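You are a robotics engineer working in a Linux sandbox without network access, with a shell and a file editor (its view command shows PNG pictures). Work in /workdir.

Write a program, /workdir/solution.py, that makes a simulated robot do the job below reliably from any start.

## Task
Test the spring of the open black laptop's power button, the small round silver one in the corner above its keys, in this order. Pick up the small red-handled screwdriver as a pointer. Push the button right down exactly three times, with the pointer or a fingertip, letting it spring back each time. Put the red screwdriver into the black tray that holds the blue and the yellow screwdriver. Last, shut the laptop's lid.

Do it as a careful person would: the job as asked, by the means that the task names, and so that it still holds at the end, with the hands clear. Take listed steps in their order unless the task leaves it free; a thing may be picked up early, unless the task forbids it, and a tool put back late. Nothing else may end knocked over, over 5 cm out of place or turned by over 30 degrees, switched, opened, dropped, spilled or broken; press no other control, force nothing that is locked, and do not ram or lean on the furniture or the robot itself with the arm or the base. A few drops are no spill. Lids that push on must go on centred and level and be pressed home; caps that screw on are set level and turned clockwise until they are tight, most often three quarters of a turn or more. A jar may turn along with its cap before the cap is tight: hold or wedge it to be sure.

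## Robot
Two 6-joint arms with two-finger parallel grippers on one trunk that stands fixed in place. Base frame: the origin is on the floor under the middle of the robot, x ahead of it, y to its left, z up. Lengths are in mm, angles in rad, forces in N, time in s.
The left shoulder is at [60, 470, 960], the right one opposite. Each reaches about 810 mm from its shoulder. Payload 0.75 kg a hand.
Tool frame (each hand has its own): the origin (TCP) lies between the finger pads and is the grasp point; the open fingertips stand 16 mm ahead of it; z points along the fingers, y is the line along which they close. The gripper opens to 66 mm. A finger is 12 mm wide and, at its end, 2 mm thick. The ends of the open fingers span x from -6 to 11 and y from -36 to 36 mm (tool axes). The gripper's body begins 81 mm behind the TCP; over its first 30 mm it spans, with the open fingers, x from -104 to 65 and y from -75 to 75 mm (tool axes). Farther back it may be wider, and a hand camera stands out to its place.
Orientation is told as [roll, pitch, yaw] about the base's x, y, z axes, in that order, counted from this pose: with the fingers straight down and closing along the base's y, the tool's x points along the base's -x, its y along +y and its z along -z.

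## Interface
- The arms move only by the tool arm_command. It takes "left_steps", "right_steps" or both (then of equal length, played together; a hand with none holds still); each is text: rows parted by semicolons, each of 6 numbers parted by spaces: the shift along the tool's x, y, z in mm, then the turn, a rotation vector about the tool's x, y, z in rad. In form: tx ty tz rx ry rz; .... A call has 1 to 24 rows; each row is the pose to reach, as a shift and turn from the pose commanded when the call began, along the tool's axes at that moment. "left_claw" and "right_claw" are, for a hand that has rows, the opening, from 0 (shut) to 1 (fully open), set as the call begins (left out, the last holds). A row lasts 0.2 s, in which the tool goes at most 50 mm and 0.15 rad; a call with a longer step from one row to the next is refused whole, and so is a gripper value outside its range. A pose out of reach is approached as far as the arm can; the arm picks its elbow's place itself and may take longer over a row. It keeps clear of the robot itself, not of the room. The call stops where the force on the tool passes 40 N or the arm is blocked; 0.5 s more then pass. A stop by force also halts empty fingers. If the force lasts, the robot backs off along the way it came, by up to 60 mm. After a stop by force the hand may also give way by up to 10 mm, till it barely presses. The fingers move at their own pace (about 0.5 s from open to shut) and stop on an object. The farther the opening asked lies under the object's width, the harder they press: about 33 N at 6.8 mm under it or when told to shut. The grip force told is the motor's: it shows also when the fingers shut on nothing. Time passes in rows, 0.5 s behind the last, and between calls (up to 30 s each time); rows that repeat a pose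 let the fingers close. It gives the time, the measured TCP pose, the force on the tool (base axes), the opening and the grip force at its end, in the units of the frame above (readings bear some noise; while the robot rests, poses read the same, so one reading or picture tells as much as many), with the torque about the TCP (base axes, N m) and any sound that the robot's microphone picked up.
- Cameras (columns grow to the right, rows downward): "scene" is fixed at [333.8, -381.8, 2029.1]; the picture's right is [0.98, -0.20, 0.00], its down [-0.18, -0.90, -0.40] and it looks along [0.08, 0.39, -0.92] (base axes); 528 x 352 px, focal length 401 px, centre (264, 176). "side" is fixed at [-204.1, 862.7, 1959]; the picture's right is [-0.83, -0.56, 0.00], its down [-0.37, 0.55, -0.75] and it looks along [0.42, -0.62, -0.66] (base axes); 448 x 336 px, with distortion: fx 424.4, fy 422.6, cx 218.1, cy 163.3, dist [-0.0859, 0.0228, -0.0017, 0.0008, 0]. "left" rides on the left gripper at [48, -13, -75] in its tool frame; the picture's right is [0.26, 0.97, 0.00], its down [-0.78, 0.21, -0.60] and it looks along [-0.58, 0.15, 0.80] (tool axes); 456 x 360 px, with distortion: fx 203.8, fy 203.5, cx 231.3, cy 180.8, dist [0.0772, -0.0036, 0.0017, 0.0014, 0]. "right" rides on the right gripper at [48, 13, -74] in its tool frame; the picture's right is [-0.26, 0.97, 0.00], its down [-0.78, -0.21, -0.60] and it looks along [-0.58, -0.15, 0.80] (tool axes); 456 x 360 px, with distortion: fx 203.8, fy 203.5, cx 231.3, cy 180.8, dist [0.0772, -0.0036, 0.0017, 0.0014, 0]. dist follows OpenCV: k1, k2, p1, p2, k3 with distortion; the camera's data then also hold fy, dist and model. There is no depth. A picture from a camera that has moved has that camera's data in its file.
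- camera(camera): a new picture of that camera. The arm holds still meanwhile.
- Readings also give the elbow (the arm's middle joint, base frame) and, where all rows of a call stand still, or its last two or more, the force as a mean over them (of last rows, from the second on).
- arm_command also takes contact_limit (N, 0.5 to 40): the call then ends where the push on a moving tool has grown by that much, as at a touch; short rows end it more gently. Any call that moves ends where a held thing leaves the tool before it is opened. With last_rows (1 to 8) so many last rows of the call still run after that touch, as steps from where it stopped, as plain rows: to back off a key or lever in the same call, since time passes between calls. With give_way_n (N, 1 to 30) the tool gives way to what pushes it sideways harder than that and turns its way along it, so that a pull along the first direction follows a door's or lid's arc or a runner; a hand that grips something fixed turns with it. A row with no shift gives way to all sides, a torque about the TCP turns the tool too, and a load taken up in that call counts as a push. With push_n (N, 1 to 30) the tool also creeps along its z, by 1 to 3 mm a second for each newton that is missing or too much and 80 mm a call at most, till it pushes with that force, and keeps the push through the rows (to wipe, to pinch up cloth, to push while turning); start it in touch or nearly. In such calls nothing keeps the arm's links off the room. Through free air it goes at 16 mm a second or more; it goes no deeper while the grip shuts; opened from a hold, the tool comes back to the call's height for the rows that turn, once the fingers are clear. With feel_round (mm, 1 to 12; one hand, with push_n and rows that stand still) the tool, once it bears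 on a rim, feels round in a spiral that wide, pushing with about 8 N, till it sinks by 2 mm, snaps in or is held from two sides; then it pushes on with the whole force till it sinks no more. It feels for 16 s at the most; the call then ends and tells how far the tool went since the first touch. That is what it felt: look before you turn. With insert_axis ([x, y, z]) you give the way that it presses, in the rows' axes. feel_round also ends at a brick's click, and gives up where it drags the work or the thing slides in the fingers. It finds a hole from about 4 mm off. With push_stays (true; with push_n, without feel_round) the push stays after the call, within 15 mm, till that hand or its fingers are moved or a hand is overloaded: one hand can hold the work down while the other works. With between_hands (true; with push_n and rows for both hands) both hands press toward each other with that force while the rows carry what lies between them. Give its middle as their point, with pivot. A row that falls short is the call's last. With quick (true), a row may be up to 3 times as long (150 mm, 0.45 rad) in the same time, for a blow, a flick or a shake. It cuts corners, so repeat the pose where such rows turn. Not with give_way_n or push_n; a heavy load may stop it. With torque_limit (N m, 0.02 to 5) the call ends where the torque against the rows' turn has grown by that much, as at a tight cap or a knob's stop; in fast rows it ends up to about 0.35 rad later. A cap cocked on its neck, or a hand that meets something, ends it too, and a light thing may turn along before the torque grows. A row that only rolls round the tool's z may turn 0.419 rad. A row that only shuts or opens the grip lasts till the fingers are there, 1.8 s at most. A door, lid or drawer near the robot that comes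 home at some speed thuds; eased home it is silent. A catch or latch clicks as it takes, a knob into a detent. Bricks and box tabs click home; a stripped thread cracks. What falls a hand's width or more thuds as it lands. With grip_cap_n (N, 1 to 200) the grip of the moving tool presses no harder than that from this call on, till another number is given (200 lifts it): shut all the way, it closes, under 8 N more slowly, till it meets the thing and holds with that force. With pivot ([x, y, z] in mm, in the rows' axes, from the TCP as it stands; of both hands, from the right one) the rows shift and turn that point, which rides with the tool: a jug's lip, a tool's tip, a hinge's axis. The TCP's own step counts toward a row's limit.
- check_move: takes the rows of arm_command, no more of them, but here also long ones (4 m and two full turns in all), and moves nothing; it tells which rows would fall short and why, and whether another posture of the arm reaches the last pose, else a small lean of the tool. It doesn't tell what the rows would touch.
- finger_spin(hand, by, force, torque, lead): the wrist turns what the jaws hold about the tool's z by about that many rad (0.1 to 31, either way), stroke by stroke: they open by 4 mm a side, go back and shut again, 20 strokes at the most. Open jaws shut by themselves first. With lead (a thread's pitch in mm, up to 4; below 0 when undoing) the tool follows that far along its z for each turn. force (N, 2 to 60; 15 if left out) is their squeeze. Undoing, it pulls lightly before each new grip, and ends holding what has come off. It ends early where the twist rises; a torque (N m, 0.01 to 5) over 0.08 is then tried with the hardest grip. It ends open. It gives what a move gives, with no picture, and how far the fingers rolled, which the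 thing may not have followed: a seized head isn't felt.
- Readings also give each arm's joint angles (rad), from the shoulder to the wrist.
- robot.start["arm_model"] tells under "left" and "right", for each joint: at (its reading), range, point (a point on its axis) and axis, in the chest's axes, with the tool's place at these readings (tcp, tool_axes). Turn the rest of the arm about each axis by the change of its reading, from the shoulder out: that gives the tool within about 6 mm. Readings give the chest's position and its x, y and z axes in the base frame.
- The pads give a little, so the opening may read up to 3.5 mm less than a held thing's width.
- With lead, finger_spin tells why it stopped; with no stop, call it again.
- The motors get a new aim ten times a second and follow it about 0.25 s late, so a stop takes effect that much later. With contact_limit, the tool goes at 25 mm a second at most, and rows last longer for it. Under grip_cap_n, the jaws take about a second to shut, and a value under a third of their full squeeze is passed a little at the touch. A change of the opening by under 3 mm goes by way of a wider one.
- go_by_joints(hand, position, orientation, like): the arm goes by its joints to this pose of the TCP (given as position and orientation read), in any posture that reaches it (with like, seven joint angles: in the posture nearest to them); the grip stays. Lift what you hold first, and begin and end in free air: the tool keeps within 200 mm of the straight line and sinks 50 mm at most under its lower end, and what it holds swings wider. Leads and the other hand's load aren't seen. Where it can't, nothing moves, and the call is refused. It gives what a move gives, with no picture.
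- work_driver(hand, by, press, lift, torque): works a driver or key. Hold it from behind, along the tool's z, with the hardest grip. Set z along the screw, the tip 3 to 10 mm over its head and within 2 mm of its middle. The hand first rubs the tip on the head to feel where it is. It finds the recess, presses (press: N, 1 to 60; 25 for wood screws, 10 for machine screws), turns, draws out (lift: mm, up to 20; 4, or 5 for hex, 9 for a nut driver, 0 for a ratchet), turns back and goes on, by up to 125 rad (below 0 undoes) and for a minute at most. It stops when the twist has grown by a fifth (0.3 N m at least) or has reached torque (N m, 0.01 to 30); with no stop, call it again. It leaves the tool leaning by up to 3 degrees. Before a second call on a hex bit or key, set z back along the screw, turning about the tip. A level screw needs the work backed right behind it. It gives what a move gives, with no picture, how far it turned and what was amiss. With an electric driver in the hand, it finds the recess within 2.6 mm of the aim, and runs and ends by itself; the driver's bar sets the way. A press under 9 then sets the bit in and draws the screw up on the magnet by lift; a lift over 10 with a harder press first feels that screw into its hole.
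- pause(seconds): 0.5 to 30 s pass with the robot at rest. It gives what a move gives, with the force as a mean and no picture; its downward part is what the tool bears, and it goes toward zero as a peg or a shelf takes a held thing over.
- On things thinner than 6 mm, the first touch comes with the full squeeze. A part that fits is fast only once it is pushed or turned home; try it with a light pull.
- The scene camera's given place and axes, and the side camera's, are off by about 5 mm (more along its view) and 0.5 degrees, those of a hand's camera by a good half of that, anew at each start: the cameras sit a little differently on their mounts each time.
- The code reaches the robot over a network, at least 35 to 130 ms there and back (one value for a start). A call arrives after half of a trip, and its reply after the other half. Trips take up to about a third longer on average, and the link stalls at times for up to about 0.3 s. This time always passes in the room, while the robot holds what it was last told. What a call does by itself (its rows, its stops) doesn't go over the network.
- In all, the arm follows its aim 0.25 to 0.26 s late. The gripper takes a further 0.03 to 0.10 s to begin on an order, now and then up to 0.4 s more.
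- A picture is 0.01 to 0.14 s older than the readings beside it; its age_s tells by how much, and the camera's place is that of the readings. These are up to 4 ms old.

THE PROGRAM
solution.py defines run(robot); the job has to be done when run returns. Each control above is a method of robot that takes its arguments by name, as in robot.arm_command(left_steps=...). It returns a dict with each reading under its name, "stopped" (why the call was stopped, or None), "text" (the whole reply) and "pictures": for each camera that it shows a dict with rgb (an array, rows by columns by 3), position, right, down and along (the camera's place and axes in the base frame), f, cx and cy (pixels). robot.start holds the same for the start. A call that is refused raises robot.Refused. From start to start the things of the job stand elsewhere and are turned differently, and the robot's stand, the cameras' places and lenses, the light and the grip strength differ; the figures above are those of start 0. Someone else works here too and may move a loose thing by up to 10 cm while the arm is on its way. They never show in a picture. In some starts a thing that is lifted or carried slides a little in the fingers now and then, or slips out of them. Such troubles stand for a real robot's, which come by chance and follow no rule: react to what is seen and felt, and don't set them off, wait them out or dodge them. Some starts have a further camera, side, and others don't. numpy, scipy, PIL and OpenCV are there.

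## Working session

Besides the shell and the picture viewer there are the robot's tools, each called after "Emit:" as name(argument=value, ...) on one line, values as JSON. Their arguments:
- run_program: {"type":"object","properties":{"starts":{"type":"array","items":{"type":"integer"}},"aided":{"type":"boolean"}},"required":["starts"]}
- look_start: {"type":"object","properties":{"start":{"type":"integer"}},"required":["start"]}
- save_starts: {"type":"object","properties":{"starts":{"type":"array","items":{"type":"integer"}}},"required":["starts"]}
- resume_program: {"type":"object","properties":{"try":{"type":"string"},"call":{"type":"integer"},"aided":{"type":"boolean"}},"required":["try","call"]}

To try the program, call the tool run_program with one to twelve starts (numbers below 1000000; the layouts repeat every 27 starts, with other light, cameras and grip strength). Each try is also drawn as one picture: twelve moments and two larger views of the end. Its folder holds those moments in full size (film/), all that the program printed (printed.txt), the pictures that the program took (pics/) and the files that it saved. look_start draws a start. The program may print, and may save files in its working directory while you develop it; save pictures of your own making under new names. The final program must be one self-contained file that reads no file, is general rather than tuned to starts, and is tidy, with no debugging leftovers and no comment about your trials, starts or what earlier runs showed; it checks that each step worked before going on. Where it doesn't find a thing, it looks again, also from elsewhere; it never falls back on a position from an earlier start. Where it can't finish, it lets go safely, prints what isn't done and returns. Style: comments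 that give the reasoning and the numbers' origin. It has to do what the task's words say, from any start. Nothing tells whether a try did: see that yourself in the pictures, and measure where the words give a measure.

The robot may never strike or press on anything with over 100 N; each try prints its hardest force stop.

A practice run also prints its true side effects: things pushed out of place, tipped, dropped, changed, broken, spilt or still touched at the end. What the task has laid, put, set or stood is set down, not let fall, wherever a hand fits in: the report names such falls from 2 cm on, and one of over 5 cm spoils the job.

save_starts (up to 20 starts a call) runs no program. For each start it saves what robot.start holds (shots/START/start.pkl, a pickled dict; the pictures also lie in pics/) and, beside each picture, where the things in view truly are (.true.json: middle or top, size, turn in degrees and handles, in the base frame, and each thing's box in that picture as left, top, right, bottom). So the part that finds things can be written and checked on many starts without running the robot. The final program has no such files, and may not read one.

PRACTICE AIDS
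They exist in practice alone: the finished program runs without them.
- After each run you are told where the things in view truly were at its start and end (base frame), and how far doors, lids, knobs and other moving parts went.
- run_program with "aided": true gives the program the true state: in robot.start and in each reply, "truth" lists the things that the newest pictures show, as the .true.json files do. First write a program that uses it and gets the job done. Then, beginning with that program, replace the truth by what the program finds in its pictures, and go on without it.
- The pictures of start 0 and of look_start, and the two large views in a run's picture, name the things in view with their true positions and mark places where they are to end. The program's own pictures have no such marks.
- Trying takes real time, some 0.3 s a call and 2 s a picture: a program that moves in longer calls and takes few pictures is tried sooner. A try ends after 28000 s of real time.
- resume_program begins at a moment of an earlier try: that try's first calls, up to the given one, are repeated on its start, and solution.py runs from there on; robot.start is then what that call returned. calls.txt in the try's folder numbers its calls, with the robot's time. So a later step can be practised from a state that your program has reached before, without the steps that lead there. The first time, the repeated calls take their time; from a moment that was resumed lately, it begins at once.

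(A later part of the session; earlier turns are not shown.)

Emit:
run_program(starts=[408,410,411,412,413,416], aided=true)

```text
start 408: the program ran to its end; ended at 527 s after 264 calls; force stops 0; side effects: none; picture: runs/037_start408/film.png
truly, at the start (base frame, mm): precision screwdriver middle [669.0, -384.0, 887.0], turned 23.0 degrees; screwdriver tray top [469.0, -250.0, 884.0], turned 110.0 degrees; laptop lid middle [483.0, 50.0, 1017.0], turned to 85.3 degrees (shut 0.0, open 120.0); scrubbing brush middle [447.0, 550.0, 922.0], turned 0.0 degrees; plastic offcut middle [394.0, -322.0, 922.0], turned 55.0 degrees; vice jaw middle [360.0, 740.0, 950.0], slid to 0.0 (shut 0.0, open 80.0); vice screw bar middle [285.0, 740.0, 926.0], turned to 0.0 degrees (shut 0.0, open -200.0); precision screwdriver middle [473.0, -263.0, 891.0], turned 106.0 degrees; screwdriver tray middle [469.0, -250.0, 900.0], turned 106.0 degrees; precision screwdriver middle [458.0, -214.0, 891.0], turned 106.0 degrees; edge connector strip middle [448.0, 241.0, 881.0], turned -114.0 degrees; memory board middle [539.0, 291.0, 881.0], turned 2.0 degrees; antenna lead middle [392.0, -137.0, 870.0]
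truly, at the end (base frame, mm): precision screwdriver middle [489.0, -260.0, 923.0], turned 18.0 degrees; screwdriver tray top [469.0, -250.0, 884.0], turned 110.0 degrees; laptop lid middle [483.0, 50.0, 1017.0], turned to 85.3 degrees (shut 0.0, open 120.0); scrubbing brush middle [447.0, 550.0, 922.0], turned 0.0 degrees; plastic offcut middle [394.0, -322.0, 922.0], turned 55.0 degrees; vice jaw middle [360.0, 740.0, 950.0], slid to 0.0 (shut 0.0, open 80.0); vice screw bar middle [285.0, 740.0, 926.0], turned to 0.0 degrees (shut 0.0, open -200.0); precision screwdriver middle [473.0, -263.0, 891.0], turned 106.0 degrees; edge connector strip middle [448.0, 241.0, 881.0], turned -114.0 degrees; screwdriver tray middle [469.0, -250.0, 900.0], turned 106.0 degrees; precision screwdriver middle [458.0, -214.0, 891.0], turned 106.0 degrees; memory board middle [539.0, 291.0, 881.0], turned 2.0 degrees; antenna lead middle [392.0, -137.0, 870.0]; antenna lead middle [413.0, -142.0, 868.0]; board fragment middle [650.0, -550.0, 884.0], turned -90.0 degrees; board fragment middle [617.0, -243.0, 896.0], turned 131.0 degrees
truly, parts that move: laptop lid turns from 0 (shut) to 120 (open) degrees: 85.3 at the start, 85.3 to 85.3 on the way, 85.3 at the end; vice jaw slides from 0 (shut) to 80 (open) mm: 0 at the start, 0 to 0 on the way, 0 at the end; vice screw bar turns from 0 (shut) to -200 (open) degrees: 0 at the start, 0 to 0 on the way, 0 at the end
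Setback: test drop across
Stopped: the red screwdriver could not be picked up
Not done: 3 presses of the button (0 heard); the red screwdriver into the tray; shutting the lid

start 410: the program ran to its end; ended at 331 s after 122 calls; force stops 0; side effects: none; picture: runs/037_start410/film.png
truly, at the start (base frame, mm): precision screwdriver middle [511.0, -337.0, 887.0], turned 87.0 degrees; screwdriver tray top [482.0, -241.0, 884.0], turned -90.0 degrees; laptop lid middle [483.0, 50.0, 1017.0], turned to 85.3 degrees (shut 0.0, open 120.0); scrubbing brush middle [447.0, 550.0, 922.0], turned 0.0 degrees; vice jaw middle [360.0, 740.0, 950.0], slid to 0.0 (shut 0.0, open 80.0); vice screw bar middle [285.0, 740.0, 926.0], turned to 0.0 degrees (shut 0.0, open -200.0); precision screwdriver middle [480.0, -279.0, 891.0], turned -93.0 degrees; screwdriver tray middle [482.0, -241.0, 900.0], turned -93.0 degrees; memory board middle [539.0, 291.0, 881.0], turned 2.0 degrees; precision screwdriver middle [483.0, -227.0, 891.0], turned -93.0 degrees
truly, at the end (base frame, mm): precision screwdriver middle [481.0, -254.0, 891.0], turned -95.0 degrees; screwdriver tray top [483.0, -239.0, 884.0], turned -90.0 degrees; laptop lid middle [381.0, 42.0, 912.0], turned to -0.0 degrees (shut 0.0, open 120.0); scrubbing brush middle [447.0, 550.0, 922.0], turned 0.0 degrees; vice jaw middle [360.0, 740.0, 950.0], slid to 0.0 (shut 0.0, open 80.0); vice screw bar middle [285.0, 740.0, 926.0], turned to 0.0 degrees (shut 0.0, open -200.0); precision screwdriver middle [480.0, -278.0, 891.0], turned -90.0 degrees; screwdriver tray middle [483.0, -239.0, 900.0], turned -93.0 degrees; memory board middle [539.0, 291.0, 881.0], turned 2.0 degrees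; precision screwdriver middle [483.0, -230.0, 891.0], turned -93.0 degrees; spray bottle trigger middle [595.0, 748.0, 1105.0], turned to -0.0 degrees (shut 0.0, open 20.0); antenna lead middle [412.0, -142.0, 868.0]; board fragment middle [650.0, -550.0, 884.0], turned -90.0 degrees; coax socket middle [639.0, 310.0, 885.0], turned -140.0 degrees; plastic offcut middle [653.0, 305.0, 891.0], turned -76.0 degrees; board fragment middle [617.0, -243.0, 896.0], turned 131.0 degrees
truly, parts that move: laptop lid turns from 0 (shut) to 120 (open) degrees: 85.3 at the start, -0 to 85.3 on the way, -0 at the end; vice jaw slides from 0 (shut) to 80 (open) mm: 0 at the start, 0 to 0 on the way, 0 at the end; vice screw bar turns from 0 (shut) to -200 (open) degrees: 0 at the start, 0 to 0 on the way, 0 at the end; laptop power button slides from 0 (shut) to 1 (open) mm: -0 at the start, -0 to 1.1 on the way, -0 at the end; spray bottle trigger turns from 0 (shut) to 20 (open) degrees: -0 at the start, -0 to -0 on the way, -0 at the end
Setback: test drop lean_in
All done.

start 411: the program ran to its end; ended at 342 s after 122 calls; force stops 0; side effects: driver red was dropped, not set down; precision screwdriver was let fall 6 cm into its place; picture: runs/037_start411/film.png
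truly, at the start (base frame, mm): precision screwdriver middle [508.0, -284.0, 887.0], turned -48.0 degrees; screwdriver tray top [482.0, -141.0, 884.0], turned -90.0 degrees; laptop lid middle [483.0, 150.0, 1017.0], turned to 85.3 degrees (shut 0.0, open 120.0); scrubbing brush middle [447.0, 650.0, 922.0], turned 0.0 degrees; memory board middle [539.0, 391.0, 881.0], turned 2.0 degrees; coax socket middle [588.0, 370.0, 885.0], turned -76.0 degrees; coax socket middle [610.0, 388.0, 885.0], turned -38.0 degrees; coax socket middle [603.0, 349.0, 885.0], turned -76.0 degrees; laptop middle [384.0, 143.0, 894.0], turned -86.0 degrees; coax socket middle [618.0, 369.0, 885.0], turned -22.0 degrees; vice jaw middle [360.0, 840.0, 950.0], slid to 0.0 (shut 0.0, open 80.0); coax socket middle [639.0, 410.0, 885.0], turned -140.0 degrees; vice screw bar middle [285.0, 840.0, 926.0], turned to 0.0 degrees (shut 0.0, open -200.0); plastic offcut middle [653.0, 405.0, 891.0], turned -76.0 degrees; precision screwdriver middle [480.0, -179.0, 891.0], turned -93.0 degrees; board fragment middle [650.0, -450.0, 884.0], turned -90.0 degrees
truly, at the end (base frame, mm): precision screwdriver middle [469.0, -156.0, 891.0], turned -93.0 degrees; screwdriver tray top [469.0, -143.0, 884.0], turned -89.0 degrees; laptop lid middle [382.0, 142.0, 912.0], turned to -0.0 degrees (shut 0.0, open 120.0); scrubbing brush middle [447.0, 650.0, 922.0], turned 0.0 degrees; memory board middle [539.0, 391.0, 881.0], turned 2.0 degrees; coax socket middle [588.0, 370.0, 885.0], turned -76.0 degrees; coax socket middle [610.0, 388.0, 885.0], turned -38.0 degrees; coax socket middle [603.0, 349.0, 885.0], turned -76.0 degrees; coax socket middle [618.0, 369.0, 885.0], turned -22.0 degrees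; laptop middle [384.0, 141.0, 894.0], turned -87.0 degrees; coax socket middle [639.0, 410.0, 885.0], turned -140.0 degrees; precision screwdriver middle [468.0, -188.0, 891.0], turned -92.0 degrees; vice jaw middle [360.0, 840.0, 950.0], slid to 0.0 (shut 0.0, open 80.0); plastic offcut middle [653.0, 405.0, 891.0], turned -76.0 degrees; vice screw bar middle [285.0, 840.0, 926.0], turned to 0.0 degrees (shut 0.0, open -200.0); board fragment middle [650.0, -450.0, 884.0], turned -90.0 degrees
truly, parts that move: laptop lid turns from 0 (shut) to 120 (open) degrees: 85.3 at the start, -0 to 85.3 on the way, -0 at the end; vice jaw slides from 0 (shut) to 80 (open) mm: 0 at the start, 0 to 0 on the way, 0 at the end; vice screw bar turns from 0 (shut) to -200 (open) degrees: 0 at the start, 0 to 0 on the way, 0 at the end; laptop power button slides from 0 (shut) to 1 (open) mm: -0 at the start, -0 to 1.1 on the way, -0 at the end
Setback: test drop on_others
All done.

start 412: the program ran to its end; ended at 585 s after 216 calls; force stops 0; side effects: none; picture: runs/037_start412/film.png
truly, at the start (base frame, mm): precision screwdriver middle [576.0, -397.0, 887.0], turned -35.0 degrees; screwdriver tray top [432.0, -241.0, 884.0], turned -90.0 degrees; laptop lid middle [433.0, 50.0, 1017.0], turned to 85.3 degrees (shut 0.0, open 120.0); scrubbing brush middle [397.0, 550.0, 922.0], turned 0.0 degrees; vice jaw middle [310.0, 740.0, 950.0], slid to 0.0 (shut 0.0, open 80.0); precision screwdriver middle [430.0, -279.0, 891.0], turned -93.0 degrees; vice screw bar middle [235.0, 740.0, 926.0], turned to 0.0 degrees (shut 0.0, open -200.0); edge connector strip middle [398.0, 241.0, 881.0], turned -114.0 degrees; screwdriver tray middle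 [432.0, -241.0, 900.0], turned -93.0 degrees; spray bottle trigger middle [545.0, 748.0, 1105.0], turned to -0.0 degrees (shut 0.0, open 20.0); memory board middle [489.0, 291.0, 881.0], turned 2.0 degrees; precision screwdriver middle [433.0, -227.0, 891.0], turned -93.0 degrees; board fragment middle [600.0, -550.0, 884.0], turned -90.0 degrees; plastic offcut middle [527.0, -199.0, 922.0], turned -145.0 degrees; board fragment middle [567.0, -243.0, 896.0], turned 131.0 degrees; plastic offcut middle [603.0, 305.0, 891.0], turned -76.0 degrees
truly, at the end (base frame, mm): precision screwdriver middle [417.0, -187.0, 930.0], turned -7.0 degrees; screwdriver tray top [432.0, -241.0, 884.0], turned -90.0 degrees; laptop lid middle [438.0, 51.0, 1017.0], turned to 87.4 degrees (shut 0.0, open 120.0); scrubbing brush middle [397.0, 550.0, 922.0], turned 0.0 degrees; vice jaw middle [310.0, 740.0, 950.0], slid to 0.0 (shut 0.0, open 80.0); precision screwdriver middle [430.0, -279.0, 891.0], turned -93.0 degrees; edge connector strip middle [398.0, 241.0, 881.0], turned -114.0 degrees; vice screw bar middle [235.0, 740.0, 926.0], turned to 0.0 degrees (shut 0.0, open -200.0); screwdriver tray middle [432.0, -241.0, 900.0], turned -93.0 degrees; memory board middle [489.0, 291.0, 881.0], turned 2.0 degrees; precision screwdriver middle [433.0, -227.0, 891.0], turned -93.0 degrees; spray bottle trigger middle [545.0, 748.0, 1105.0], turned to -0.0 degrees (shut 0.0, open 20.0); board fragment middle [600.0, -550.0, 884.0], turned -90.0 degrees; plastic offcut middle [527.0, -199.0, 922.0], turned -145.0 degrees; plastic offcut middle [603.0, 305.0, 891.0], turned -76.0 degrees; board fragment middle [567.0, -243.0, 896.0], turned 131.0 degrees
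truly, parts that move: laptop lid turns from 0 (shut) to 120 (open) degrees: 85.3 at the start, 85.3 to 87.4 on the way, 87.4 at the end; vice jaw slides from 0 (shut) to 80 (open) mm: 0 at the start, 0 to 0 on the way, 0 at the end; vice screw bar turns from 0 (shut) to -200 (open) degrees: 0 at the start, 0 to 0 on the way, 0 at the end; spray bottle trigger turns from 0 (shut) to 20 (open) degrees: -0 at the start, -0 to -0 on the way, -0 at the end; laptop power button slides from 0 (shut) to 1 (open) mm: -0 at the start, -0 to -0 on the way, -0 at the end
Setback: test drop lean_out
Stopped: the red screwdriver could not be picked up
Not done: 3 presses of the button (0 heard); the red screwdriver into the tray; shutting the lid

start 413: the program ran to its end; ended at 378 s after 131 calls; force stops 0; side effects: none; picture: runs/037_start413/film.png
truly, at the start (base frame, mm): precision screwdriver middle [544.0, -474.0, 887.0], turned -66.0 degrees; screwdriver tray top [497.0, -279.0, 884.0], turned -85.0 degrees; laptop lid middle [533.0, 50.0, 1017.0], turned to 85.3 degrees (shut 0.0, open 120.0); scrubbing brush middle [497.0, 550.0, 922.0], turned 0.0 degrees; vice screw bar middle [335.0, 740.0, 926.0], turned to 0.0 degrees (shut 0.0, open -200.0); vice jaw middle [410.0, 740.0, 950.0], slid to 0.0 (shut 0.0, open 80.0); screwdriver tray middle [497.0, -279.0, 900.0], turned -88.0 degrees; precision screwdriver middle [498.0, -317.0, 891.0], turned -88.0 degrees; precision screwdriver middle [497.0, -265.0, 891.0], turned -88.0 degrees; memory board middle [589.0, 291.0, 881.0], turned 2.0 degrees; plastic offcut middle [588.0, -229.0, 922.0], turned -140.0 degrees
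truly, at the end (base frame, mm): precision screwdriver middle [496.0, -290.0, 891.0], turned -88.0 degrees; screwdriver tray top [497.0, -280.0, 884.0], turned -85.0 degrees; laptop lid middle [431.0, 43.0, 912.0], turned to -0.0 degrees (shut 0.0, open 120.0); scrubbing brush middle [497.0, 550.0, 922.0], turned 0.0 degrees; vice screw bar middle [335.0, 740.0, 926.0], turned to 0.0 degrees (shut 0.0, open -200.0); vice jaw middle [410.0, 740.0, 950.0], slid to 0.0 (shut 0.0, open 80.0); precision screwdriver middle [498.0, -324.0, 891.0], turned -88.0 degrees; screwdriver tray middle [497.0, -280.0, 900.0], turned -88.0 degrees; precision screwdriver middle [496.0, -266.0, 891.0], turned -88.0 degrees; memory board middle [589.0, 291.0, 881.0], turned 2.0 degrees; plastic offcut middle [587.0, -230.0, 922.0], turned -140.0 degrees; antenna lead middle [442.0, -136.0, 870.0]; antenna lead middle [462.0, -142.0, 868.0]; coax socket middle [638.0, 270.0, 885.0], turned -76.0 degrees
truly, parts that move: laptop lid turns from 0 (shut) to 120 (open) degrees: 85.3 at the start, -0 to 85.3 on the way, -0 at the end; vice screw bar turns from 0 (shut) to -200 (open) degrees: 0 at the start, 0 to 0 on the way, 0 at the end; vice jaw slides from 0 (shut) to 80 (open) mm: 0 at the start, 0 to 0 on the way, 0 at the end; disk eraser switch turns from -22 (shut) to 22 (open) degrees: -22 at the start, -22 to -22 on the way, -22 at the end; laptop power button slides from 0 (shut) to 1 (open) mm: -0 at the start, -0 to 1.1 on the way, -0 at the end
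Setback: test drop beside
All done.

start 416: the program ran to its end; ended at 340 s after 125 calls; force stops 0; side effects: none; picture: runs/037_start416/film.png
truly, at the start (base frame, mm): precision screwdriver middle [483.0, -377.0, 887.0], turned 97.0 degrees; screwdriver tray top [532.0, -241.0, 884.0], turned -90.0 degrees; laptop lid middle [533.0, 50.0, 1017.0], turned to 85.3 degrees (shut 0.0, open 120.0); scrubbing brush middle [497.0, 550.0, 922.0], turned 0.0 degrees; vice screw bar middle [335.0, 740.0, 926.0], turned to 0.0 degrees (shut 0.0, open -200.0); vice jaw middle [410.0, 740.0, 950.0], slid to 0.0 (shut 0.0, open 80.0); precision screwdriver middle [530.0, -279.0, 891.0], turned -93.0 degrees; screwdriver tray middle [532.0, -241.0, 900.0], turned -93.0 degrees; memory board middle [589.0, 291.0, 881.0], turned 2.0 degrees; precision screwdriver middle [533.0, -227.0, 891.0], turned -93.0 degrees; spray bottle trigger middle [645.0, 748.0, 1105.0], turned to -0.0 degrees (shut 0.0, open 20.0)
truly, at the end (base frame, mm): precision screwdriver middle [529.0, -253.0, 891.0], turned 140.0 degrees; screwdriver tray top [532.0, -240.0, 884.0], turned -90.0 degrees; laptop lid middle [432.0, 42.0, 912.0], turned to -0.0 degrees (shut 0.0, open 120.0); scrubbing brush middle [497.0, 550.0, 922.0], turned 0.0 degrees; vice screw bar middle [335.0, 740.0, 926.0], turned to 0.0 degrees (shut 0.0, open -200.0); vice jaw middle [410.0, 740.0, 950.0], slid to 0.0 (shut 0.0, open 80.0); precision screwdriver middle [530.0, -278.0, 891.0], turned -94.0 degrees; screwdriver tray middle [532.0, -240.0, 900.0], turned -94.0 degrees; memory board middle [589.0, 291.0, 881.0], turned 2.0 degrees; precision screwdriver middle [533.0, -224.0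, 891.0], turned -94.0 degrees; antenna lead middle [442.0, -136.0, 870.0]; spray bottle trigger middle [645.0, 748.0, 1105.0], turned to -0.0 degrees (shut 0.0, open 20.0); antenna lead middle [462.0, -142.0, 868.0]
truly, parts that move: laptop lid turns from 0 (shut) to 120 (open) degrees: 85.3 at the start, -0 to 85.3 on the way, -0 at the end; vice screw bar turns from 0 (shut) to -200 (open) degrees: 0 at the start, 0 to 0 on the way, 0 at the end; vice jaw slides from 0 (shut) to 80 (open) mm: 0 at the start, 0 to 0 on the way, 0 at the end; spray bottle trigger turns from 0 (shut) to 20 (open) degrees: -0 at the start, -0 to -0 on the way, -0 at the end; laptop power button slides from 0 (shut) to 1 (open) mm: -0 at the start, -0 to 1.1 on the way, -0 at the end
Setback: test drop keys
Not done: 3 presses of the button (4 heard)
```

```bash
cd /workdir && cp /tmp/final_035.py solution.py; echo == 416; grep -nE "TEST|SETBACK|!!|pointer|cap \[|pressed|lifted|missed|stroke \[|held" runs/037_start416/notes.txt | cut -c1-150 | sed -n '1,60p'
```

```text
== 416
30:[25]    held 0.59 [32.5 -0.1 10.5] [0.  0.2] [59. 59.]
32:[29] TEST DROP keys 1.02 [390.5 -59.8 962. ]
33:[29] SETBACK test drop keys False [390.5 -59.8 962. ]
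60:[56]    held 0.62 [33.2  0.8  8.5] [-0.8 -0. ] [62. 62.]
62:[58] pointer (61 25 -40 10.93)
65:[61]    held 0.61 [33.1  0.8  8.7] [-0.6 -0.4] [61. 61. 61.]
67:[61]    cap [ -60.1 -111.9   68.3]
69:[61] pointer (58 28 -35 9.19)
71:[63]    held 0.62 [33.7  0.5  8.5] [-0.4 -0.2] [62. 62. 62.]
73:[63]    cap [-43.1 -70.1  53.2]
76:[65]    held 0.61 [33.5  0.6  8.4] [-0.3 -0. ] [61. 61. 61.]
78:[65]    cap [-23.6 -39.7  36.7]
81:[67]    held 0.56 [33.5  0.7  8.4] [-0.2 -0. ] [56. 56. 56.]
83:[67]    cap [-10.  -16.5  21.6]
86:[69]    held 0.54 [33.7  0.7  8.4] [-0.1 -0. ] [54. 54. 54.]
88:[69]    cap [ 0.7 -0.4 12.4]
90:[70]    !! None ['heard: click']
91:[70]    stroke [524.6 -65.1 942.4] 1.82 1
92:[70] pressed 1 [ 1.6 -0.1  0.5]
93:[72] lifted 1 [ 2.1  0.7 12.4]
95:[74]    held 0.54 [33.8  0.7  8.3] [-0.1  0.1] [54. 54. 54.]
97:[74]    cap [-0.7  0.2  9.2]
99:[75]    !! None ['heard: click']
100:[75]    stroke [520.4 -65.2 942.3] 3.31 2
101:[75] pressed 2 [-2.7  0.3  0.4]
102:[77] lifted 2 [-2.4  0.9 14. ]
104:[79]    held 0.52 [33.6  0.6  7.7] [0.1 1.1] [52. 52. 52.]
106:[79]    cap [-0.5 -0.6 16.5]
108:[80]    !! None ['heard: click, click']
109:[80]    stroke [523.  -65.5 942.2] 2.25 4
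110:[80] pressed 4 [ 0.1 -0.9  0.6]
111:[82] lifted 4 [ 0.7 -1.  14.7]
115:[88]    held 0.58 [33.1 -0.4 12.3] [ 0.4 -0.9] [53. 58. 58.]
121:[90]    held 0.60 [32.9 -0.6  9.1] [0.6 4.4] [60. 62. 62.]
127:[92]    held 0.66 [33.4 -0.5  8.6] [0.5 5.1] [66. 66. 66.]
135:[96]    held 0.61 [33.4 -0.2  8.6] [0.4 5.1] [61. 62. 62.]
```

```bash
cd /workdir && echo == 408; sed -n '/TEST/,$p' runs/037_start408/notes.txt | cut -c1-170 | head -48;  echo == 412; sed -n '/TEST/,$p' runs/037_start412/notes.txt | cut -c1-170 | head -60
```

```text
== 408
[30] TEST DROP across 0.39 [ 479.1 -210.1  951.8]
[30] SETBACK test drop across False [ 479.1 -210.1  951.8]
[34] sight the red screwdriver 0.36 0.70 fixed [ 629.9 -222.9  886.3] -22.90
[34] look_at [ 657.8 -350.7  891.4] 330 75 0
[34] travel right 2 2.83 [ 541.8 -355.3 1107.1]
[37] sight the red screwdriver 0.33 0.63 hand [ 796.  -254.4  886.3] 177.16
[39] sight the red screwdriver 0.63 1.22 fixed [ 489.9 -179.7  886.3] -75.28
[39]    grip True (35.00 10 0 0 30.00 7.62)
[39] travel right 2 -28.56 [ 503.7 -232.1  995.3]
[41] homing 100 t=121 at [ 503.6 -232.7  992.2] err [-0.1 -0.6 -3.1] ang 0.5 qerr [-2  4  3  1 -3  3] bias [ 1 -2 -3 -3  0  0] F [-10.0, -4.1, -1.3] gap 66.0
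[42]    locate the red screwdriver 0.63 [ 474.8 -183.6  917.7] [  0.    1.4 -75.8]
[42]    locate the tray 0.57 [ 476.8 -249.8  876.2] [-2.8 -3.7 15.2]
[42]    grip True (35.00 0 0 0 30.00 15.73)
[42]    off 29.83
[43] homing 100 t=124 at [ 482.3 -218.2 1027.9] err [-1.1 -0.7  1.3] ang 0.2 qerr [ 0 -5  3 -2  0 -1] bias [ 0  0 -4 -2  0  0] F [3.0, 0.8, -6.5] gap 66.0
[44]    locate the red screwdriver 0.66 [ 477.9 -182.8  922.7] [ -0.   -0.8 -74.6]
[44]    locate the tray 0.56 [ 480.4 -248.4  878.9] [-2.1 -4.1 15.4]
[44]    grip True (35.00 0 0 0 30.00 16.99)
[44]    off 6.21
[45] homing 30 t=128 at [ 486.2 -216.1  962.4] err [-1.   0.5 -0.4] ang 0.3 qerr [ 3  2 -1  0  1  4] bias [ 0 -1 -4 -2  0 -1] F [2.9, 3.1, 5.8] gap 30.0
[46]    locate the red screwdriver 0.63 [ 473.1 -180.8  925.8] [  0.5   1.  -74.2]
[46]    grip True (35.00 0 0 0 30.00 13.81)
[46]    off 4.31
[47] homing 12 t=130 at [ 481.2 -213.4  946.8] err [-1.4  1.1  0.1] ang 0.3 qerr [ 2 -2  5  0 -3 -3] bias [ 0 -1 -6 -2  1 -1] F [18.5, 10.8, 2.7] gap 30.0
[48]    locate the red screwdriver 0.62 [ 471.8 -180.1  926.7] [  1.    0.5 -74. ]
[48]    grip True (35.00 0 0 0 30.00 12.91)
[48]    off 0.56
[50]    stroke 936.70 0.73 0 [-3.6, -3.4, 2.0]
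[51]    stroke 931.80 -0.17 0 [-9.4, -5.8, -0.6]
[52]    stroke 927.00 -0.98 0 [-11.6, -7.8, -1.4]
[53]    stroke 924.90 0.95 0 [-1.5, -1.4, 3.8]
[54]    stroke 920.20 0.24 0 [-7.8, -6.0, 1.0]
[55]    stroke 915.20 -0.19 0 [-10.0, -7.4, -0.1]
[55] down t=141 at [ 478.3 -214.7  915.2] err [ -3.2  -1.  -20.5] ang 3.0 qerr [ 2 43 -2  2 12 -1] bias [ 0 -1 -8 -2  4 -1] F [-10.0, -7.4, -0.1] gap 30.0
[57] shut t=143 at [ 478.7 -214.6  915.5] err [ -2.8  -0.9 -20.2] ang 2.9 qerr [ 2 43 -4  0 10  1] bias [ 0 -1 -8 -2  4 -1] F [1.9, 0.9, 0.3] gap 7.6
[63] sight the red screwdriver 0.37 0.71 fixed [ 615.2 -207.7  886.3] 96.66
[63] look_at [ 484.3 -223.3  926. ] 330 75 0
[63] travel right 2 2.97 [ 376.  -265.2 1141.6]
[66] sight the red screwdriver 0.66 1.46 hand [ 494.  -184.3  886.3] -74.20
[66]    grip True (35.00 0 0 0 30.00 11.87)
[66] travel right 3 -3.77 [ 503.5 -217.9  996. ]
[68] homing 100 t=171 at [ 504.9 -219.   993.8] err [ 1.4 -1.1 -2.2] ang 0.6 qerr [ -6  11 -13   7   8   0] bias [ 0  1 -3 -1  0 -1] F [-19.3, -10.9, -5.9] gap 65.6
[69]    locate the red screwdriver 0.63 [ 473.8 -184.   914.3] [ -4.7  -1.5 -73.7]
[69]    locate the tray 0.54 [ 477.9 -247.3  877.7] [-1.3 -4.7 15.7]
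[69]    grip True (35.00 0 0 0 30.00 16.89)
[69]    off 25.46
[70] homing 100 t=175 at [ 482.7 -217.5 1025.5] err [-0.9  0.  -1.5] ang 0.7 qerr [ 2  8 -8 -2 10  6] bias [-1 -2  0  0 -4 -3] F [21.2, 11.0, 5.5] gap 65.6
[71]    locate the red screwdriver 0.66 [ 477.6 -182.9  923. ] [ -0.2  -0.5 -74.5]
== 412
[33] TEST DROP lean_out 0.53 [ 424.2 -174.6  954.2]
[33] SETBACK test drop lean_out False [ 424.2 -174.6  954.2]
[37] sight the red screwdriver 0.32 0.61 fixed [ 760.9 -367.4  886.3] 116.76
[37] look_at [ 594.5 -373.   887.1] 330 75 0
[37] travel right 2 2.03 [ 478.4 -375.6 1102.8]
[40] sight the red screwdriver 0.30 0.58 hand [ 636.1 -291.1  886.3] -42.71
[42] sight the red screwdriver 0.54 1.03 fixed [ 420.8 -115.1  886.3] -62.43
[42]    grip True (35.00 0 0 0 30.00 5.44)
[42] travel right 2 3.63 [ 437.  -146.1  996. ]
[44] homing 100 t=130 at [ 436.2 -145.9  995.4] err [-0.8  0.2 -0.6] ang 0.4 qerr [ 2  4 -5 -2  4  7] bias [ 0  2 -5  0 -1  0] F [-0.1, -0.7, 2.5] gap 65.7
[45]    wide fit 0.22 0.56
[45]    locate the red screwdriver 0.56 [ 432.2 -132.9  893.4] [ -4.7  -5.  -95. ]
[45]    locate the tray 0.57 [ 442.7 -255.8  888.7] [-5.  -1.5 -1.5]
[45]    grip True (35.00 0 0 0 30.00 9.53)
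[45]    off 39.16
[45] travel right 3 3.45 [ 429.1 -167.5 1007.9]
[46] homing 100 t=136 at [ 427.4 -167.5 1005.9] err [-1.7  0.  -2. ] ang 0.3 qerr [ 2  1  5 -2  0  2] bias [-1  1 -7  0 -1  0] F [-15.4, -11.9, -4.1] gap 65.7
[47]    locate the red screwdriver 0.55 [ 432.4 -133.7  891.4] [ -0.4  -0.3 -99.2]
[47]    locate the tray 0.55 [ 442.2 -256.9  886.9] [-5.  -1.2 -1.6]
[47]    grip True (35.00 0 0 0 30.00 6.99)
[47]    off 3.93
[48] homing 30 t=140 at [ 427.4 -168.4  930.9] err [ 0.6 -0.2 -0.5] ang 0.1 qerr [-1  2 -2 -2 -3  1] bias [-1  0 -6  0  0 -1] F [2.4, 2.6, 5.1] gap 29.7
[49]    locate the red screwdriver 0.39 [ 430.1 -127.4  891.4] [  -7.8   -5.  -102.2]
[49]    search 0.38 [ 430.5 -127.   893.3]
[53] sight the red screwdriver 0.51 0.99 fixed [ 420.8 -114.8  886.3] -62.92
[53] look_at [ 425.2 -178.1  891.7] 330 75 0
[53] travel right 2 2.67 [ 324.3 -235.5 1107.4]
[57] sight the red screwdriver 0.45 0.87 hand [ 429.7 -129.4  886.3] -51.00
[59] sight the red screwdriver 0.49 0.93 fixed [ 421.7 -113.9  886.3] -66.29
[59] look_at [ 439.8 -155.1  886.3] 330 75 0
[59] travel right 2 -83.25 [ 339.9 -214.3 1101.9]
[61] sight the red screwdriver 0.49 1.07 hand [ 429.  -128.5  886.3] -56.43
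[61]    grip True (35.00 0 0 0 30.00 6.43)
[61] travel right 3 3.30 [ 448.3 -157.7  996. ]
[63] homing 100 t=184 at [ 448.9 -158.6  994.8] err [ 0.6 -0.9 -1.2] ang 0.6 qerr [ -4   7 -10   5   9   0] bias [-3  3 -6  1  0  1] F [-20.0, -15.4, -7.1] gap 65.7
[64]    locate the red screwdriver 0.19 [ 385.  -180.9  887.9] [ -1.4   9.6 -60.7]
[64]    search 0.55 [ 432.2 -132.6  894. ]
[64]    locate the tray 0.57 [ 442.1 -256.3  886.9] [-5.2 -1.1 -1.4]
[64]    grip True (35.00 0 0 0 30.00 8.99)
[64]    off 50.62
[64] travel right 3 3.43 [ 427.7 -167.3 1005.8]
[65] homing 100 t=192 at [ 429.2 -169.5 1003.7] err [ 1.5 -2.2 -2.1] ang 0.2 qerr [-5  4  1 -2 -2 -5] bias [-1  2 -6  2  0  3] F [-14.8, -13.3, -7.7] gap 65.7
[66]    locate the red screwdriver 0.56 [ 433.9 -133.4  901.5] [  -4.9   -3.6 -100.1]
[66]    locate the tray 0.55 [ 441.9 -256.6  887. ] [-4.9 -2.  -1. ]
[66]    grip True (35.00 0 0 0 30.00 10.27)
[66]    off 6.16
[67] homing 30 t=196 at [ 427.7 -167.1  944.9] err [-0.   0.6 -0.5] ang 0.3 qerr [ 0  4 -4  3  0 -1] bias [-1  0 -5  2  0  4] F [2.8, 1.7, 6.6] gap 29.7
[68]    locate the red screwdriver 0.40 [ 431.8 -127.4  895.5] [  -2.8   -1.4 -102.3]
[68]    grip True (35.00 0 0 0 30.00 6.22)
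[68]    off 8.04
[69] homing 30 t=198 at [ 425.3 -162.8  937.3] err [ 0.9 -1.2 -0. ] ang 0.5 qerr [-3 -1  2 -3 -4  5] bias [ 0  0 -5  2  2  1] F [2.9, 1.4, 5.8] gap 29.7
[70]    locate the red screwdriver 0.38 [ 431.6 -126.4  896. ] [  -4.2   -3.8 -101.4]
[70]    search 0.39 [ 431.5 -126.5  895.3]
[74] sight the red screwdriver 0.51 0.98 fixed [ 421.5 -114.   886.3] -65.04
[74] look_at [ 422.2 -171.3  897.6] 330 75 0
[74] travel right 2 2.66 [ 322.2 -230.3 1113.3]
[78] sight the red screwdriver 0.47 0.91 hand [ 431.7 -128.7  886.3] -54.60
[80] sight the red screwdriver 0.50 0.96 fixed [ 423.4 -114.5  886.3] -67.90
[80] look_at [ 440.4 -156.2  886.3] 330 75 0
[80] travel right 2 -83.43 [ 340.3 -215.2 1101.9]
```

```bash
cd /workdir; ls; wc -l src/*.py; cat build.sh; cat ed.py
```

```text
__pycache__
build.sh
dev
ed.py
ends.py
geo.py
ident.py
lv.py
mkresume.py
mont.py
pics
runs
seq.py
shots
sm.sh
solution.py
src
start0
summ.py
t1.py
t10.py
t11.py
t12.py
t13.py
t14.py
t15.py
t16.py
t17.py
t18.py
t19.py
t2.py
t20.py
t21.py
t22.py
t23.py
t24.py
t25.py
t26.py
t27.py
t28.py
t29.py
t3.py
t30.py
t31.py
t32.py
t33.py
t34.py
t35.py
t36.py
t37.py
t38.py
t39.py
t4.py
t40.py
t41.py
t42.py
t43.py
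t44.py
t45.py
t46.py
t47.py
t48.py
t49.py
t5.py
t50.py
t51.py
t52.py
t53.py
t6.py
t60.py
t7.py
t8.py
t9.py
tr.py
truth.py
v
vl.py
  121 src/a_head.py
  259 src/b_arm.py
   87 src/c_room.py
  198 src/d2_models.py
  226 src/d_view.py
  763 src/e_job.py
   32 src/x_dev.py
   46 src/y_aided.py
   34 src/z_stress.py
 1766 total
#!/bin/bash
cd /workdir
cat src/a_head.py src/b_arm.py src/c_room.py src/d_view.py src/d2_models.py src/e_job.py > /tmp/all.py
if [ "$1" = final ]; then grep -v '#dev$' /tmp/all.py | cat -s > /tmp/final.py; python - <<'PY'
import re
s=open('/tmp/all.py').read()
s=''.join(l for l in s.splitlines(True) if not l.rstrip().endswith('#dev'))
s=re.sub(r'\n\n\n+(    \S)',r'\n\n\1',s); s=re.sub(r'\n{4,}','\n\n\n',s)
open('/workdir/solution.py','w').write(s.rstrip()+'\n')
PY
else cat /tmp/all.py src/x_dev.py > solution.py; fi
python -m py_compile solution.py && wc -l solution.py
def sub(f,a,b):
    f='/workdir/src/'+f+'.py'; s=open(f).read(); assert s.count(a)==1,(f,a,s.count(a)); open(f,'w').write(s.replace(a,b))
```

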